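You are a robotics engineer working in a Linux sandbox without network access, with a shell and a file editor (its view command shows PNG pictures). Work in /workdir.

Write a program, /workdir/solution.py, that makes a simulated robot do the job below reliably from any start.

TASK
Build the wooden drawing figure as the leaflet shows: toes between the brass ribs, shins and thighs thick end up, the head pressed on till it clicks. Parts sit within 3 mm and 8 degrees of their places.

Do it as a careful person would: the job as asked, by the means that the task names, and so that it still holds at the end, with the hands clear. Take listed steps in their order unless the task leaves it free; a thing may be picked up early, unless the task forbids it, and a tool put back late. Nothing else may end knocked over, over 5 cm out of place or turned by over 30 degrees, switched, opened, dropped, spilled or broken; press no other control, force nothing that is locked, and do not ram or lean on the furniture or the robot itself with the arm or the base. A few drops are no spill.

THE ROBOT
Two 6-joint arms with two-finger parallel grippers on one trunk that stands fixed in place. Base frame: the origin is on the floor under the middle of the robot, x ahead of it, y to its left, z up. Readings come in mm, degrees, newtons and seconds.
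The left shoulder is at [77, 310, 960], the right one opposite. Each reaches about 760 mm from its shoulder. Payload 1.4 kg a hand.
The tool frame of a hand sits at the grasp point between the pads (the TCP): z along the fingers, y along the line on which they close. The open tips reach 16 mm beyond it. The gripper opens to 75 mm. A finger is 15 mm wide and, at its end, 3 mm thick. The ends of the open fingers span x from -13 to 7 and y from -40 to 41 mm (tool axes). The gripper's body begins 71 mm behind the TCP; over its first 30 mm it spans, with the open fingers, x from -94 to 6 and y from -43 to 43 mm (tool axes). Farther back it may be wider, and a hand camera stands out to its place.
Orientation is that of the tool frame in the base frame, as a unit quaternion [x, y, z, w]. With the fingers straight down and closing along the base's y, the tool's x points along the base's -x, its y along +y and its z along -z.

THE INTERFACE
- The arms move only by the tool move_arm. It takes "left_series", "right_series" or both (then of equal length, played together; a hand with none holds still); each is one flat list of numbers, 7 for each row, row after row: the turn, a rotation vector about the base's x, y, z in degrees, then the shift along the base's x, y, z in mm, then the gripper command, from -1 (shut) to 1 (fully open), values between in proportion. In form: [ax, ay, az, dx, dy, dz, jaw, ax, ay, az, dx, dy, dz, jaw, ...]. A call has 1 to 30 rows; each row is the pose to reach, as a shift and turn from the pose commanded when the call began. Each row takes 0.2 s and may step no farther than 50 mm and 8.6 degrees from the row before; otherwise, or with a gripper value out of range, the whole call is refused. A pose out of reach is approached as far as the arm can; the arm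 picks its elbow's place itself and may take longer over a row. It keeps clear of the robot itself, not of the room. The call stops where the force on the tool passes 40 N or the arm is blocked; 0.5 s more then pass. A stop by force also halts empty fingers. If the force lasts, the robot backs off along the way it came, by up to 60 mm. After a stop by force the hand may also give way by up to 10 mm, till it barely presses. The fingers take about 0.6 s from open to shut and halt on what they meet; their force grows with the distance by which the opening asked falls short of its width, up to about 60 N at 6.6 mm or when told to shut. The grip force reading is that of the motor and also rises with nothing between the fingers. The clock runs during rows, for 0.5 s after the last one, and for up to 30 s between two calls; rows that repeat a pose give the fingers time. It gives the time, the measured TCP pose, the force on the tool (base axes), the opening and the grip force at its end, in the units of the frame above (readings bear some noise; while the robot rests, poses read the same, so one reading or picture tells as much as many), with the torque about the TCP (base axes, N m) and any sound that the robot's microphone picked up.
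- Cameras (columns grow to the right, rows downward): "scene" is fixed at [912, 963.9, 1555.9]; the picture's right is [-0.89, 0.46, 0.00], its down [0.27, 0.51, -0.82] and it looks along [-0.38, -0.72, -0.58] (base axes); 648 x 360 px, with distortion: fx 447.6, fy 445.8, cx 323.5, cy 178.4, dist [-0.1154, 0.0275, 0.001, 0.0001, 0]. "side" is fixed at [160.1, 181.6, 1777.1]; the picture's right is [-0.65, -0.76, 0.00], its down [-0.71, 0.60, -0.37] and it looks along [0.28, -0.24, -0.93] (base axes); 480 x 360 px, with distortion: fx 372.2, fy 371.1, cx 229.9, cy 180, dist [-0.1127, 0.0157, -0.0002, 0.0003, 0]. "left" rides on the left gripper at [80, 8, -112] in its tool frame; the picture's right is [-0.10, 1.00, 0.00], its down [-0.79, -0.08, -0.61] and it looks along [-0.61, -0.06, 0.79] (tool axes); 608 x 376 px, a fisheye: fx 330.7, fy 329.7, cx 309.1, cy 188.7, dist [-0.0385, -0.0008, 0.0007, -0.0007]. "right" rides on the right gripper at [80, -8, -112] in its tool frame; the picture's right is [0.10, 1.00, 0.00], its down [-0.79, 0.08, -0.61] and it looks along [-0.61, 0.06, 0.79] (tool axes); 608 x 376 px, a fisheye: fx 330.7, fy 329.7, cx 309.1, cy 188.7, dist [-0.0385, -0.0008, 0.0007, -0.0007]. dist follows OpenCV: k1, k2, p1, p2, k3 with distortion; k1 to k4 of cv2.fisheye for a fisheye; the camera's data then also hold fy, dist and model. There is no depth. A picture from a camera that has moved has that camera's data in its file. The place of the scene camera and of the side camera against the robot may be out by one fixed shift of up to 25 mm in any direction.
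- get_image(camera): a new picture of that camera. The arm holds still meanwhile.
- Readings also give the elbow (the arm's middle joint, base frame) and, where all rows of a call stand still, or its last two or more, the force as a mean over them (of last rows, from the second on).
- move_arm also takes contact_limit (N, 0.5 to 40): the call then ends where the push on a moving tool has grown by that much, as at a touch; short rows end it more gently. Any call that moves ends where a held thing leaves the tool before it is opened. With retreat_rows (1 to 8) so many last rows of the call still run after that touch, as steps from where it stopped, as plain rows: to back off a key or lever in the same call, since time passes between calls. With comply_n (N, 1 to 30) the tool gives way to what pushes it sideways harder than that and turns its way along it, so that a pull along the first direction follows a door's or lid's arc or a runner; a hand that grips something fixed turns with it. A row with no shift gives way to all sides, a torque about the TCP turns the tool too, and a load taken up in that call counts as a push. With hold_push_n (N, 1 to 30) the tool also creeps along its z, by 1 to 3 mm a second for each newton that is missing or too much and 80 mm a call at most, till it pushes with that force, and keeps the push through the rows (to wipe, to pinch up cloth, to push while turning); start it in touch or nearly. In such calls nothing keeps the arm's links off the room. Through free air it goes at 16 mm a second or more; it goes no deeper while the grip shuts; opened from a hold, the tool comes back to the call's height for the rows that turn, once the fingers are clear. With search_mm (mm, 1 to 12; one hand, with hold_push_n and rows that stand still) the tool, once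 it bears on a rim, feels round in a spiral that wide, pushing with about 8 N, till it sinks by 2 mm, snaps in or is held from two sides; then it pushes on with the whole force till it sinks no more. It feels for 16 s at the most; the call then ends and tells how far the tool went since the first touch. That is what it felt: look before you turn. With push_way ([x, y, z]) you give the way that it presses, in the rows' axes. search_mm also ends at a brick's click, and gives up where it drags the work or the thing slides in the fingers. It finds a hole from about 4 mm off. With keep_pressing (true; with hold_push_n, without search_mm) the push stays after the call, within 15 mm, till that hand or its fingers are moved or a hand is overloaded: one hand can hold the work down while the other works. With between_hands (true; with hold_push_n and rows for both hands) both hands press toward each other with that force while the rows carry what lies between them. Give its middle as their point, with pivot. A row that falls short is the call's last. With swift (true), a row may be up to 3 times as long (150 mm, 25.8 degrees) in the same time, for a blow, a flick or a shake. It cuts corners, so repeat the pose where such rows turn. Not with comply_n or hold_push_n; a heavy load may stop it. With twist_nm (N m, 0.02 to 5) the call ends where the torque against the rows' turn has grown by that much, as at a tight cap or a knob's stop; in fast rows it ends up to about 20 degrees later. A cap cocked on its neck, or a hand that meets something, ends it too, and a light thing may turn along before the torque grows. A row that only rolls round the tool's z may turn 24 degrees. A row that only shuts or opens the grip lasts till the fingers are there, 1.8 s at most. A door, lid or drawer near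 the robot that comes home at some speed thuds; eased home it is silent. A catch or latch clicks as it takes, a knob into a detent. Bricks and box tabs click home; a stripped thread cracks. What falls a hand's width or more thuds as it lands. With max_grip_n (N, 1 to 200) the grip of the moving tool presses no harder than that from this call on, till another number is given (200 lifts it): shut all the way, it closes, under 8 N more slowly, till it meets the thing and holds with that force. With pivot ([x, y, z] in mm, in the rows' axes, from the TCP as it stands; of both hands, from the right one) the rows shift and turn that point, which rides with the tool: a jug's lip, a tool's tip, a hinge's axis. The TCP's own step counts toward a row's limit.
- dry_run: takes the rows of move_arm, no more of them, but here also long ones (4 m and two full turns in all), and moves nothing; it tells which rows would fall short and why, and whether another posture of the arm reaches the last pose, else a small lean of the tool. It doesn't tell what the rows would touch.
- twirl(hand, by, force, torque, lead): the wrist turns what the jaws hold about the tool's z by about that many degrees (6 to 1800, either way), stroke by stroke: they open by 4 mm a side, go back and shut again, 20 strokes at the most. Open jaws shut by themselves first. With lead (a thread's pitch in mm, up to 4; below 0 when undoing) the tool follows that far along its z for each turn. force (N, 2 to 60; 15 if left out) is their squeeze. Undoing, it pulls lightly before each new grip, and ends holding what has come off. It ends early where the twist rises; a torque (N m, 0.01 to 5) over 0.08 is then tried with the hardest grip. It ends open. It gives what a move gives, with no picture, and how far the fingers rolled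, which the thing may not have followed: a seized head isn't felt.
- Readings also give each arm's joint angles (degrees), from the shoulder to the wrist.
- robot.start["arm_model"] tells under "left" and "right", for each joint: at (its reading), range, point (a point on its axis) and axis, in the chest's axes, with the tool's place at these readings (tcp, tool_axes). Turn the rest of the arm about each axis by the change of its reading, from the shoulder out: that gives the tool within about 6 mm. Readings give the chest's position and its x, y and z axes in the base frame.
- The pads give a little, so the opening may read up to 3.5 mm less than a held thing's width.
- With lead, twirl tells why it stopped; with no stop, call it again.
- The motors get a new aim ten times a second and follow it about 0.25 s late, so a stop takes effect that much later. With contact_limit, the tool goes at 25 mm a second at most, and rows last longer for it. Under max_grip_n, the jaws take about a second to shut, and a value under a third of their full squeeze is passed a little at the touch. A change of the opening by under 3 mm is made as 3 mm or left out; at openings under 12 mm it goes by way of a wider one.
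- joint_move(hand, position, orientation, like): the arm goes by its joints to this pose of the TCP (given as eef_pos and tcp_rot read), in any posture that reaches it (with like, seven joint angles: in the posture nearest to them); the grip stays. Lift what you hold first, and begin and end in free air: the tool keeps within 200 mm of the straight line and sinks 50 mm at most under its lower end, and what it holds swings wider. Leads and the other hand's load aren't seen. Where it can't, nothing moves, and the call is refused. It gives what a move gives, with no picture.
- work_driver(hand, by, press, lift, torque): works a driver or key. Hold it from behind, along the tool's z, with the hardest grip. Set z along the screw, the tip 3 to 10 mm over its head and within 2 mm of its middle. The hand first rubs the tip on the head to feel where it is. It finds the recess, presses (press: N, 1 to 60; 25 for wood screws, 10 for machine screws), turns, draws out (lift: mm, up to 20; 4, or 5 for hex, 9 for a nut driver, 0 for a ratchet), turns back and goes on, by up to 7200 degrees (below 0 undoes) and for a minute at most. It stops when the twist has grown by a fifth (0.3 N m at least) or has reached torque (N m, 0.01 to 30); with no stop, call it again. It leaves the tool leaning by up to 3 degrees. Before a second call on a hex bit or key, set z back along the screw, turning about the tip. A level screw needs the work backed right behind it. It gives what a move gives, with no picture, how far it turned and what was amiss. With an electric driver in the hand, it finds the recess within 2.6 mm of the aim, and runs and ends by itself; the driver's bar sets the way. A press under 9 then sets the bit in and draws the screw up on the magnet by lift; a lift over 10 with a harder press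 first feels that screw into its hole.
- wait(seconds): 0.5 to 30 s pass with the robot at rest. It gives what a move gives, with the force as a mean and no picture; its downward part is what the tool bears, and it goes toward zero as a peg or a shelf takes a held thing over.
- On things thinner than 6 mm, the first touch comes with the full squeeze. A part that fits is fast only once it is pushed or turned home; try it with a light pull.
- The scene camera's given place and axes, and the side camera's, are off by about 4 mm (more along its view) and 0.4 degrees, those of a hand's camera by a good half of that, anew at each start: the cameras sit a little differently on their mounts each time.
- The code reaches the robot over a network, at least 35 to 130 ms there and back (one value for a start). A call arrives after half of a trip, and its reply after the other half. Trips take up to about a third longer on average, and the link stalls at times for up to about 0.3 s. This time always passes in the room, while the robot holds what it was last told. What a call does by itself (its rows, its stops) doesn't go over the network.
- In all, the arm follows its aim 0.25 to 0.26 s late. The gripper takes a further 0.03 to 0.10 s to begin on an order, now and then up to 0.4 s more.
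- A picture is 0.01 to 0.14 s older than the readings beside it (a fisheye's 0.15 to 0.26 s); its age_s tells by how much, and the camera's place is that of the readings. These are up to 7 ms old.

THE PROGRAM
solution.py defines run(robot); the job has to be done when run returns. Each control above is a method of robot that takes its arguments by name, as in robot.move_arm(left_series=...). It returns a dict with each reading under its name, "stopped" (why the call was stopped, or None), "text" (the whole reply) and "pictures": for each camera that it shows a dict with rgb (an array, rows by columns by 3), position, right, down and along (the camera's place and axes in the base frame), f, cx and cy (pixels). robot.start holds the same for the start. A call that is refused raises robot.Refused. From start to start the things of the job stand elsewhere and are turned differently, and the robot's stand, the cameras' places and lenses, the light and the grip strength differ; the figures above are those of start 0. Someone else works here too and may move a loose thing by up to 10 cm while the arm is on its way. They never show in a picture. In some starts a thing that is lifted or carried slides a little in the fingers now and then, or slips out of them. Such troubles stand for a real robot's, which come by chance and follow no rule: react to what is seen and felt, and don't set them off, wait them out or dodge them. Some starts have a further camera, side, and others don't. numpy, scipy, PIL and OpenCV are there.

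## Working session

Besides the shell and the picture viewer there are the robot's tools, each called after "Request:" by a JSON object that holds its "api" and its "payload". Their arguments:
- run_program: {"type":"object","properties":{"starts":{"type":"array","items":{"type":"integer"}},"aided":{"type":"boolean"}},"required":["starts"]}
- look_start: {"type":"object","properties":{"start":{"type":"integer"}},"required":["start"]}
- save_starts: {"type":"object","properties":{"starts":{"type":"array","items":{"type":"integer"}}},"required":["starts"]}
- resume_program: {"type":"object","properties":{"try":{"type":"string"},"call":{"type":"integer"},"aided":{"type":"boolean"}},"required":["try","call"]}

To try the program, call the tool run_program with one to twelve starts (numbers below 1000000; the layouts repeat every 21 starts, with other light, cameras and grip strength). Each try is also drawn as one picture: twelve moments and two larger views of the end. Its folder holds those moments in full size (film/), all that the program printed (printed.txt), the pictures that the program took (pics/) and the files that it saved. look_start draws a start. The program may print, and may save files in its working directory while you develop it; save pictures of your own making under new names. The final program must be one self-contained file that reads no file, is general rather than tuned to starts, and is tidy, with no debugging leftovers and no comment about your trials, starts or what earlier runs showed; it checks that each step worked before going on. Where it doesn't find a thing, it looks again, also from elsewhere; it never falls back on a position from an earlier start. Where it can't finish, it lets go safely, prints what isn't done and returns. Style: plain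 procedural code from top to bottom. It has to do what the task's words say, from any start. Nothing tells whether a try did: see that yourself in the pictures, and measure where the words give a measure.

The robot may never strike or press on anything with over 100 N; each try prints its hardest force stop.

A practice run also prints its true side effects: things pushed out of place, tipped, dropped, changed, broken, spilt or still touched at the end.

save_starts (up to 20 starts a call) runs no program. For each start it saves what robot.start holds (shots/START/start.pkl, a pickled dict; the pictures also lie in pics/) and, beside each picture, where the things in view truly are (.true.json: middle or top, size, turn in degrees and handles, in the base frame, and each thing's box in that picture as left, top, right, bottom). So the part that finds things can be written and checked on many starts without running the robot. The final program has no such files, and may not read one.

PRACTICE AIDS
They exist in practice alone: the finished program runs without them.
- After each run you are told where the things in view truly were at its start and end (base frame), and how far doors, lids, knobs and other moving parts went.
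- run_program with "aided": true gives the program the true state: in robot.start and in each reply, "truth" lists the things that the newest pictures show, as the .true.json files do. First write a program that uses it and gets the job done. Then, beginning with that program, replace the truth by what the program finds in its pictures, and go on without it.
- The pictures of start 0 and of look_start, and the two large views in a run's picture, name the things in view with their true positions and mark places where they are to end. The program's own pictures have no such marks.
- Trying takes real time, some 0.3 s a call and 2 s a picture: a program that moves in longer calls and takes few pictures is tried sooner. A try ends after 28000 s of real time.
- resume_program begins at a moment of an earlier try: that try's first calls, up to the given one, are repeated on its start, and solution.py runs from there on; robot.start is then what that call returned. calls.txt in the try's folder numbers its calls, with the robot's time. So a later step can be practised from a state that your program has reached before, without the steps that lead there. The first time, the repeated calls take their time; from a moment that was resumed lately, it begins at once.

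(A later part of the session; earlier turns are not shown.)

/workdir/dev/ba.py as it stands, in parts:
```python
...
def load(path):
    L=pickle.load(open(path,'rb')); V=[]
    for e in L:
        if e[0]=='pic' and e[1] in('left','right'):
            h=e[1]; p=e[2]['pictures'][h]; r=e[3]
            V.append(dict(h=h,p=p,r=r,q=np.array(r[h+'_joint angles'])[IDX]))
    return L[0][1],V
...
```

```bash
cd /workdir && python3 - <<'EOF'
import pickle,numpy as np
L=pickle.load(open('runs/011_start0/log.pkl','rb')); a0=L[0][1]
f=lambda v,d=2:' '.join(f'{x:5.{d}f}' for x in v)
for t,a,r,j,p,q in L: j=j-[0,0,0,0,90,0]; print(f'{t:8}',f((a-a0)[:4]),'|',f((j-a0)[:4]),'|',f(a-j),'|',f(np.array(p)-L[0][4],1))
D=np.array([r-(j-[0,0,0,0,90,0]) for t,a,r,j,p,q in L]); print(D.mean(0),D.std(0))
EOF
```

```text
go        0.00  0.00  0.00  0.00 | -0.22 -0.80  0.72  0.91 |  0.22  0.80 -0.72 -0.91 -0.30  0.51 |   0.0   0.0   0.0
rest      0.00  0.00  0.00  0.00 | -0.22 -0.80  0.72  0.91 |  0.22  0.80 -0.72 -0.91 -0.30  0.51 |   0.0   0.0   0.1
rest      0.00  0.00  0.00  0.00 | -0.22 -0.80  0.72  0.91 |  0.22  0.80 -0.72 -0.91 -0.30  0.51 |   0.1   0.0   0.2
rest      0.00  0.00  0.00  0.00 | -0.22 -0.80  0.72  0.91 |  0.22  0.80 -0.72 -0.91 -0.30  0.51 |   0.2   0.1   0.3
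rest      0.00  0.00  0.00  0.00 | -0.22 -0.80  0.72  0.91 |  0.22  0.80 -0.72 -0.91 -0.30  0.51 |   0.2   0.1   0.3
stair     0.06  0.14  0.15  0.15 | -0.22 -0.70  0.72  0.91 |  0.28  0.84 -0.57 -0.76 -0.20  0.59 |   0.5   0.2  -0.9
stair     0.11  0.28  0.30  0.30 | -0.22 -0.50  0.62  0.91 |  0.33  0.78 -0.32 -0.61  0.10  0.58 |   0.3   1.0  -2.2
stair     0.17  0.42  0.45  0.45 | -0.12 -0.30  0.62  0.91 |  0.29  0.72 -0.17 -0.46  0.10  0.16 |   0.2   1.5  -3.2
stair     0.22  0.56  0.60  0.60 | -0.02 -0.10  0.62  1.01 |  0.24  0.66 -0.02 -0.41  0.11  0.24 |  -0.1   2.4  -4.7
stair     0.28  0.70  0.75  0.75 |  0.18 -0.00  0.62  1.01 |  0.10  0.70  0.13 -0.26  0.21  0.23 |  -0.4   3.7  -5.2
stair     0.34  0.84  0.90  0.90 |  0.28  0.30  0.62  1.01 |  0.06  0.54  0.28 -0.11  0.21  0.11 |  -0.7   4.5  -7.2
stair     0.39  0.98  1.05  1.05 |  0.38  0.40  0.62  1.01 |  0.01  0.58  0.43  0.04  0.11 -0.00 |  -0.9   4.4  -7.9
stair     0.45  1.12  1.19  1.19 |  0.38  0.60  0.72  1.01 |  0.07  0.52  0.47  0.19  0.32  0.08 |  -1.3   4.3  -9.9
stair     0.50  1.26  1.34  1.34 |  0.38  0.70  0.92  1.11 |  0.12  0.56  0.42  0.24  0.22 -0.04 |  -2.1   4.2 -12.3
stair     0.56  1.40  1.49  1.49 |  0.38  0.70  1.12  1.21 |  0.18  0.70  0.37  0.29  0.42  0.05 |  -3.3   3.8 -13.5
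stair     0.62  1.54  1.64  1.64 |  0.48  1.00  1.12  1.31 |  0.14  0.54  0.52  0.34  0.42  0.13 |  -3.9   4.0 -15.1
stair     0.67  1.68  1.79  1.79 |  0.38  1.20  1.52  1.41 |  0.29  0.48  0.27  0.38  0.43  0.12 |  -5.6   2.6 -18.9
stair     0.73  1.82  1.94  1.94 |  0.48  1.20  1.52  1.61 |  0.25  0.62  0.42  0.33  0.33  0.10 |  -6.8   2.9 -19.5
stair     0.78  1.96  2.09  2.09 |  0.58  1.30  1.82  1.71 |  0.20  0.66  0.27  0.38  0.43  0.18 |  -8.3   3.1 -21.6
stair     0.84  2.10  2.24  2.24 |  0.58  1.50  1.82  1.81 |  0.26  0.60  0.42  0.43  0.34  0.07 |  -8.9   2.7 -23.4
stair     0.90  2.24  2.39  2.39 |  0.58  1.50  1.92  2.01 |  0.32  0.74  0.47  0.38  0.44  0.15 | -10.2   2.3 -24.3
stair     0.95  2.38  2.54  2.54 |  0.68  1.60  2.32  2.01 |  0.27  0.78  0.22  0.53  0.54  0.24 | -11.6   2.2 -26.6
stair     1.01  2.52  2.69  2.69 |  0.78  1.80  2.32  2.21 |  0.23  0.72  0.37  0.48  0.44  0.02 | -12.6   2.6 -28.2
stair     1.06  2.66  2.84  2.84 |  0.88  2.10  2.32  2.51 |  0.18  0.56  0.52  0.33  0.55  0.10 | -14.0   2.9 -30.3
stair     1.12  2.80  2.99  2.99 |  0.88  2.20  2.52  2.71 |  0.24  0.60  0.47  0.28  0.55  0.09 | -15.9   2.0 -33.3
stair     1.18  2.94  3.14  3.14 |  0.88  2.30  2.72  2.91 |  0.30  0.64  0.42  0.23  0.55  0.07 | -17.2   2.0 -34.4
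stair     1.23  3.08  3.29  3.29 |  0.98  2.50  2.72  3.21 |  0.25  0.58  0.57  0.08  0.65  0.16 | -18.9   1.9 -36.6
stair     1.18  2.94  3.14  3.14 |  0.98  2.60  2.82  3.21 |  0.20  0.34  0.32 -0.07  0.65  0.07 | -19.3   1.7 -37.2
stair     1.12  2.80  2.99  2.99 |  0.88  2.70  2.72  3.31 |  0.24  0.10  0.27 -0.32  0.45 -0.01 | -19.3   1.4 -37.3
stair     1.06  2.66  2.84  2.84 |  0.78  2.60  2.72  3.21 |  0.28  0.06  0.12 -0.37  0.45  0.00 | -18.5   0.9 -37.3
stair     1.01  2.52  2.69  2.69 |  0.88  2.70  2.72  3.21 |  0.13 -0.18 -0.03 -0.52  0.34 -0.18 | -18.4   1.6 -37.2
stair     0.95  2.38  2.54  2.54 |  0.88  2.70  2.72  2.91 |  0.07 -0.32 -0.18 -0.37  0.14 -0.26 | -17.8   1.8 -37.0
stair     0.90  2.24  2.39  2.39 |  0.88  2.60  2.72  2.91 |  0.02 -0.36 -0.33 -0.52  0.14 -0.35 | -17.7   1.9 -36.7
stair     0.84  2.10  2.24  2.24 |  0.68  2.60  2.62  2.91 |  0.16 -0.50 -0.38 -0.67  0.14 -0.33 | -16.7   0.8 -35.8
stair     0.78  1.96  2.09  2.09 |  0.78  2.60  2.62  2.81 |  0.00 -0.64 -0.53 -0.72 -0.07 -0.22 | -16.5   1.2 -35.8
stair     0.73  1.82  1.94  1.94 |  0.88  2.60  2.42  2.71 | -0.15 -0.78 -0.48 -0.77 -0.17 -0.30 | -15.5   2.0 -34.6
stair     0.67  1.68  1.79  1.79 |  0.68  2.50  2.22  2.61 | -0.01 -0.82 -0.43 -0.82 -0.17 -0.18 | -13.9   1.5 -32.9
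stair     0.62  1.54  1.64  1.64 |  0.68  2.30  2.02  2.41 | -0.06 -0.76 -0.38 -0.76 -0.28 -0.27 | -12.1   1.8 -30.4
stair     0.56  1.40  1.49  1.49 |  0.78  2.30  1.72  2.41 | -0.22 -0.90 -0.23 -0.91 -0.38 -0.15 | -11.0   2.4 -28.6
stair     0.50  1.26  1.34  1.34 |  0.68  2.00  1.52  2.11 | -0.18 -0.74 -0.18 -0.76 -0.28 -0.24 |  -8.4   2.5 -25.2
stair     0.45  1.12  1.19  1.19 |  0.68  2.00  1.22  2.11 | -0.23 -0.88 -0.03 -0.91 -0.48 -0.32 |  -7.1   2.9 -23.6
stair     0.39  0.98  1.05  1.05 |  0.58  1.80  1.22  1.91 | -0.19 -0.82 -0.17 -0.86 -0.29 -0.20 |  -6.5   3.1 -22.0
stair     0.34  0.84  0.90  0.90 |  0.58  1.70  1.12  1.91 | -0.24 -0.86 -0.22 -1.01 -0.49 -0.29 |  -5.8   3.7 -20.7
stair     0.28  0.70  0.75  0.75 |  0.48  1.50  1.02  1.51 | -0.20 -0.80 -0.27 -0.76 -0.29 -0.37 |  -4.0   3.8 -18.4
stair     0.22  0.56  0.60  0.60 |  0.38  1.40  1.02  1.51 | -0.16 -0.84 -0.42 -0.91 -0.39 -0.16 |  -3.4   3.2 -17.6
stair     0.17  0.42  0.45  0.45 |  0.38  1.20  1.02  1.11 | -0.21 -0.78 -0.57 -0.66 -0.40 -0.34 |  -2.3   3.4 -16.0
stair     0.11  0.28  0.30  0.30 |  0.28  1.10  0.82  1.11 | -0.17 -0.82 -0.52 -0.81 -0.20 -0.22 |  -1.2   3.6 -13.9
stair     0.06  0.14  0.15  0.15 |  0.18  1.00  0.12  1.11 | -0.12 -0.86  0.03 -0.96 -0.40 -0.21 |   1.4   3.8  -9.5
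stair     0.00  0.00  0.00  0.00 |  0.28  1.00  0.12  1.01 | -0.28 -1.00 -0.12 -1.01 -0.50 -0.39 |   2.0   4.3  -9.0
flip      0.69  1.72  1.84  1.84 |  0.58  1.10  1.02  1.41 |  0.11  0.63  0.82  0.43  0.26  0.34 |  -3.4   3.8 -15.0
rest      0.69  1.72  1.84  1.84 |  0.58  1.10  1.12  1.41 |  0.11  0.63  0.72  0.43  0.26  0.34 |  -4.4   3.5 -16.1
rest      0.69  1.72  1.84  1.84 |  0.58  1.10  1.22  1.41 |  0.11  0.63  0.62  0.43  0.26  0.34 |  -4.5   3.5 -16.2
flip      0.00  0.00  0.00  0.00 |  0.18  1.00  0.52  0.91 | -0.18 -1.00 -0.52 -0.91 -0.20 -0.39 |   0.4   4.5 -11.2
rest      0.00  0.00  0.00  0.00 |  0.18  1.00  0.52  0.91 | -0.18 -1.00 -0.52 -0.91 -0.30 -0.39 |   0.5   4.4 -11.2
rest      0.00  0.00  0.00  0.00 |  0.18  1.00  0.52  0.91 | -0.18 -1.00 -0.52 -0.91 -0.30 -0.39 |   0.5   4.4 -11.0
flip      0.69  1.72  1.84  1.84 |  0.78  1.00  1.72  1.11 | -0.09  0.73  0.12  0.73  0.06  0.04 |  -5.9   4.5 -18.8
rest      0.69  1.72  1.84  1.84 |  0.78  1.00  1.82  1.21 | -0.09  0.73  0.02  0.63  0.16  0.04 |  -6.2   4.5 -19.2
rest      0.69  1.72  1.84  1.84 |  0.78  1.00  1.82  1.21 | -0.09  0.73  0.02  0.63  0.16  0.04 |  -6.3   4.5 -19.3
flip      0.00  0.00  0.00  0.00 |  0.38  0.80  0.92  0.41 | -0.38 -0.80 -0.92 -0.41 -0.40 -0.69 |   0.3   5.5 -11.1
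rest      0.00  0.00  0.00  0.00 |  0.38  0.70  0.92  0.41 | -0.38 -0.70 -0.92 -0.41 -0.40 -0.69 |   0.4   5.5 -10.9
rest      0.00  0.00  0.00  0.00 |  0.38  0.70  0.92  0.41 | -0.38 -0.70 -0.92 -0.41 -0.40 -0.69 |   0.4   5.4 -10.8
slowflip  0.69  1.72  1.84  1.84 |  0.68  0.90  1.62  1.21 |  0.01  0.83  0.22  0.63  0.16  0.04 |  -6.0   4.4 -17.1
rest      0.69  1.72  1.84  1.84 |  0.68  0.90  1.62  1.21 |  0.01  0.83  0.22  0.63  0.16  0.04 |  -6.0   4.4 -17.2
rest      0.69  1.72  1.84  1.84 |  0.68  0.90  1.62  1.21 |  0.01  0.83  0.22  0.63  0.16  0.04 |  -6.0   4.4 -17.3
slowflip  0.00  0.00  0.00  0.00 |  0.18  0.70  0.22  0.61 | -0.18 -0.70 -0.22 -0.61 -0.50 -0.09 |   3.1   3.7  -7.6
rest      0.00  0.00  0.00  0.00 |  0.18  0.70  0.22  0.61 | -0.18 -0.70 -0.22 -0.61 -0.50 -0.09 |   3.1   3.7  -7.5
rest      0.00  0.00  0.00  0.00 |  0.18  0.70  0.22  0.61 | -0.18 -0.70 -0.22 -0.61 -0.50 -0.09 |   3.1   3.7  -7.4
slowflip  0.69  1.72  1.84  1.84 |  0.48  1.20  1.42  1.41 |  0.21  0.53  0.42  0.43  0.26  0.04 |  -5.2   3.0 -18.3
rest      0.69  1.72  1.84  1.84 |  0.58  1.20  1.42  1.41 |  0.11  0.53  0.42  0.43  0.16  0.04 |  -5.4   3.5 -18.5
rest      0.69  1.72  1.84  1.84 |  0.58  1.20  1.42  1.41 |  0.11  0.53  0.42  0.43  0.16  0.04 |  -5.4   3.5 -18.6
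slowflip  0.00  0.00  0.00  0.00 |  0.08  0.80  0.52  0.81 | -0.08 -0.80 -0.52 -0.81 -0.30  0.01 |   0.8   3.1 -10.1
rest      0.00  0.00  0.00  0.00 |  0.08  0.80  0.52  0.81 | -0.08 -0.80 -0.52 -0.81 -0.30  0.01 |   0.8   3.1 -10.0
rest      0.00  0.00  0.00  0.00 |  0.08  0.80  0.52  0.81 | -0.08 -0.80 -0.52 -0.81 -0.30  0.01 |   0.9   3.1  -9.9
f0        0.66  0.00  0.00  0.00 |  0.48  0.70  0.42  0.61 |  0.18 -0.70 -0.42 -0.61 -0.30 -0.09 |   1.8   6.2  -8.1
s0        0.73  0.00  0.00  0.00 |  0.48  0.70  0.42  0.61 |  0.25 -0.70 -0.42 -0.61 -0.30 -0.09 |   1.8   6.4  -8.0
s0        0.80  0.00  0.00  0.00 |  0.58  0.70  0.32  0.61 |  0.22 -0.70 -0.32 -0.61 -0.30 -0.09 |   1.6   7.1  -7.9
s0        0.87  0.00  0.00  0.00 |  0.68  0.70  0.32  0.61 |  0.19 -0.70 -0.32 -0.61 -0.30 -0.09 |   1.6   7.5  -7.8
s0        0.94  0.00  0.00  0.00 |  0.68  0.70  0.32  0.61 |  0.26 -0.70 -0.32 -0.61 -0.30 -0.09 |   1.6   7.6  -7.7
s0        1.01  0.00  0.00  0.00 |  0.88  0.70  0.32  0.61 |  0.13 -0.70 -0.32 -0.61 -0.30 -0.09 |   1.2   9.0  -7.5
f0        0.35  0.00  0.00  0.00 |  0.48  0.70  0.32  0.61 | -0.13 -0.70 -0.32 -0.61 -0.10  0.01 |   1.9   7.0  -7.6
s0        0.28  0.00  0.00  0.00 |  0.48  0.70  0.32  0.61 | -0.20 -0.70 -0.32 -0.61 -0.20  0.01 |   2.0   6.4  -7.6
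s0        0.21  0.00  0.00  0.00 |  0.48  0.70  0.32  0.61 | -0.27 -0.70 -0.32 -0.61 -0.20  0.01 |   2.1   6.3  -7.5
s0        0.14  0.00  0.00  0.00 |  0.38  0.70  0.32  0.61 | -0.24 -0.70 -0.32 -0.61 -0.20  0.01 |   2.5   5.9  -7.1
s0        0.07  0.00  0.00  0.00 |  0.28  0.70  0.22  0.61 | -0.21 -0.70 -0.22 -0.61 -0.20  0.11 |   2.6   5.6  -7.0
s0        0.00  0.00  0.00  0.00 |  0.38  0.70  0.22  0.61 | -0.38 -0.70 -0.22 -0.61 -0.30 -0.19 |   2.6   5.8  -6.9
f1        0.00  1.65  0.00  0.00 |  0.28  0.70  0.32  0.31 | -0.28  0.95 -0.32 -0.31 -0.20 -0.19 |   3.6   5.9  -7.2
s1        0.00  1.72  0.00  0.00 |  0.28  0.70  0.32  0.31 | -0.28  1.02 -0.32 -0.31 -0.10 -0.09 |   3.6   5.5  -7.3
s1        0.00  1.79  0.00  0.00 |  0.28  1.20  0.22  0.31 | -0.28  0.59 -0.22 -0.31 -0.10 -0.09 |   3.9   5.6 -10.1
s1        0.00  1.86  0.00  0.00 |  0.28  1.20  0.22  0.31 | -0.28  0.66 -0.22 -0.31 -0.10 -0.09 |   3.9   5.6 -10.1
s1        0.00  1.93  0.00  0.00 |  0.28  1.20  0.22  0.31 | -0.28  0.73 -0.22 -0.31 -0.10 -0.09 |   4.0   5.6 -10.1
s1        0.00  2.00  0.00  0.00 |  0.18  1.20  0.22  0.31 | -0.18  0.80 -0.22 -0.31 -0.10 -0.09 |   4.0   5.5 -10.2
f1        0.00  0.35  0.00  0.00 |  0.18  1.10  0.32  0.21 | -0.18 -0.75 -0.32 -0.21 -0.10 -0.19 |   3.9   5.7  -9.4
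s1        0.00  0.28  0.00  0.00 |  0.28  1.00  0.22  0.31 | -0.28 -0.72 -0.22 -0.31 -0.10 -0.19 |   3.8   5.8  -9.0
s1        0.00  0.21  0.00  0.00 |  0.18  1.00  0.22  0.31 | -0.18 -0.79 -0.22 -0.31 -0.10 -0.09 |   3.9   5.3  -8.4
s1        0.00  0.14  0.00  0.00 |  0.18  1.00  0.22  0.31 | -0.18 -0.86 -0.22 -0.31 -0.10 -0.09 |   3.9   5.2  -8.3
s1        0.00  0.07  0.00  0.00 |  0.28  1.00  0.12  0.31 | -0.28 -0.93 -0.12 -0.31 -0.20 -0.19 |   4.1   5.7  -8.0
s1        0.00  0.00  0.00  0.00 |  0.18  0.70  0.22  0.21 | -0.18 -0.70 -0.22 -0.21 -0.10 -0.09 |   4.5   5.1  -6.5
f2        0.00  0.00  1.76  0.00 |  0.18  0.60  1.22  0.21 | -0.18 -0.60  0.54 -0.21 -0.10 -0.09 |   0.3   4.2 -11.2
s2        0.00  0.00  1.83  0.00 |  0.08  0.50  1.22  0.31 | -0.08 -0.50  0.61 -0.31 -0.10 -0.09 |  -0.1   3.8 -11.6
s2        0.00  0.00  1.90  0.00 |  0.08  0.60  1.22  0.31 | -0.08 -0.60  0.68 -0.31 -0.10 -0.09 |  -0.1   3.8 -11.7
s2        0.00  0.00  1.97  0.00 |  0.08  0.50  1.22  0.31 | -0.08 -0.50  0.75 -0.31 -0.10 -0.09 |  -0.1   3.8 -11.7
s2        0.00  0.00  2.04  0.00 |  0.08  0.50  1.32  0.31 | -0.08 -0.50  0.72 -0.31 -0.10 -0.09 |  -0.4   3.7 -11.9
s2        0.00  0.00  2.11  0.00 |  0.08  0.50  1.52  0.31 | -0.08 -0.50  0.59 -0.31 -0.10 -0.09 |  -1.2   3.7 -13.2
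f2        0.00  0.00  0.35  0.00 |  0.08  0.50  0.92  0.31 | -0.08 -0.50 -0.57 -0.31 -0.00 -0.09 |   1.0   3.9  -9.7
s2        0.00  0.00  0.28  0.00 |  0.08  0.50  0.82  0.41 | -0.08 -0.50 -0.54 -0.41 -0.10 -0.09 |   1.6   4.1  -8.5
s2        0.00  0.00  0.21  0.00 |  0.08  0.50  0.72  0.41 | -0.08 -0.50 -0.51 -0.41 -0.10 -0.09 |   1.9   4.5  -7.9
s2        0.00  0.00  0.14  0.00 |  0.08  0.50  0.42  0.41 | -0.08 -0.50 -0.28 -0.41 -0.10 -0.09 |   3.2   4.8  -6.2
s2        0.00  0.00  0.07  0.00 |  0.08  0.50  0.32  0.41 | -0.08 -0.50 -0.25 -0.41 -0.10 -0.09 |   3.3   4.8  -6.1
s2        0.00  0.00  0.00  0.00 |  0.08  0.50  0.22  0.41 | -0.08 -0.50 -0.22 -0.41 -0.10 -0.09 |   3.8   4.9  -5.2
f3        0.00  0.00  0.00  1.76 |  0.08  0.50  0.22  1.21 | -0.08 -0.50 -0.22  0.55 -0.10 -0.09 |   0.5   4.0  -6.4
s3        0.00  0.00  0.00  1.83 |  0.08  0.50  0.22  1.21 | -0.08 -0.50 -0.22  0.62 -0.10 -0.09 |   0.5   4.0  -6.3
s3        0.00  0.00  0.00  1.90 |  0.08  0.50  0.22  1.31 | -0.08 -0.50 -0.22  0.59 -0.10 -0.09 |   0.2   3.5  -6.4
s3        0.00  0.00  0.00  1.97 |  0.08  0.50  0.22  1.31 | -0.08 -0.50 -0.22  0.66 -0.10 -0.09 |   0.2   3.5  -6.4
s3        0.00  0.00  0.00  2.04 |  0.08  0.50  0.22  1.31 | -0.08 -0.50 -0.22  0.73 -0.10 -0.09 |   0.2   3.7  -6.4
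s3        0.00  0.00  0.00  2.11 |  0.08  0.50  0.22  1.31 | -0.08 -0.50 -0.22  0.80 -0.10 -0.09 |   0.2   3.7  -6.3
f3        0.00  0.00  0.00  0.35 | -0.02  0.40  0.12  1.21 |  0.02 -0.40 -0.12 -0.86 -0.00 -0.09 |   1.0   3.8  -5.6
s3        0.00  0.00  0.00  0.28 |  0.08  0.50  0.12  1.21 | -0.08 -0.50 -0.12 -0.93 -0.10 -0.09 |   1.0   3.8  -5.7
s3        0.00  0.00  0.00  0.21 |  0.08  0.50  0.12  1.21 | -0.08 -0.50 -0.12 -1.00 -0.10 -0.09 |   1.0   4.0  -5.7
s3        0.00  0.00  0.00  0.14 |  0.18  0.50 -0.08  1.21 | -0.18 -0.50  0.08 -1.07 -0.10 -0.09 |   1.5   4.4  -4.8
s3        0.00  0.00  0.00  0.07 |  0.08  0.50 -0.08  1.21 | -0.08 -0.50  0.08 -1.14 -0.10 -0.09 |   1.6   4.1  -4.8
s3        0.00  0.00  0.00  0.00 |  0.08  0.50 -0.08  1.21 | -0.08 -0.50  0.08 -1.21 -0.10 -0.09 |   1.7   4.1  -4.7
[ 0.025086    0.07491106 -0.00931119 -0.05408663 -0.0082503   0.00899519] [0.03971978 0.05347117 0.07194369 0.06908323 0.05920496 0.06468299]
```

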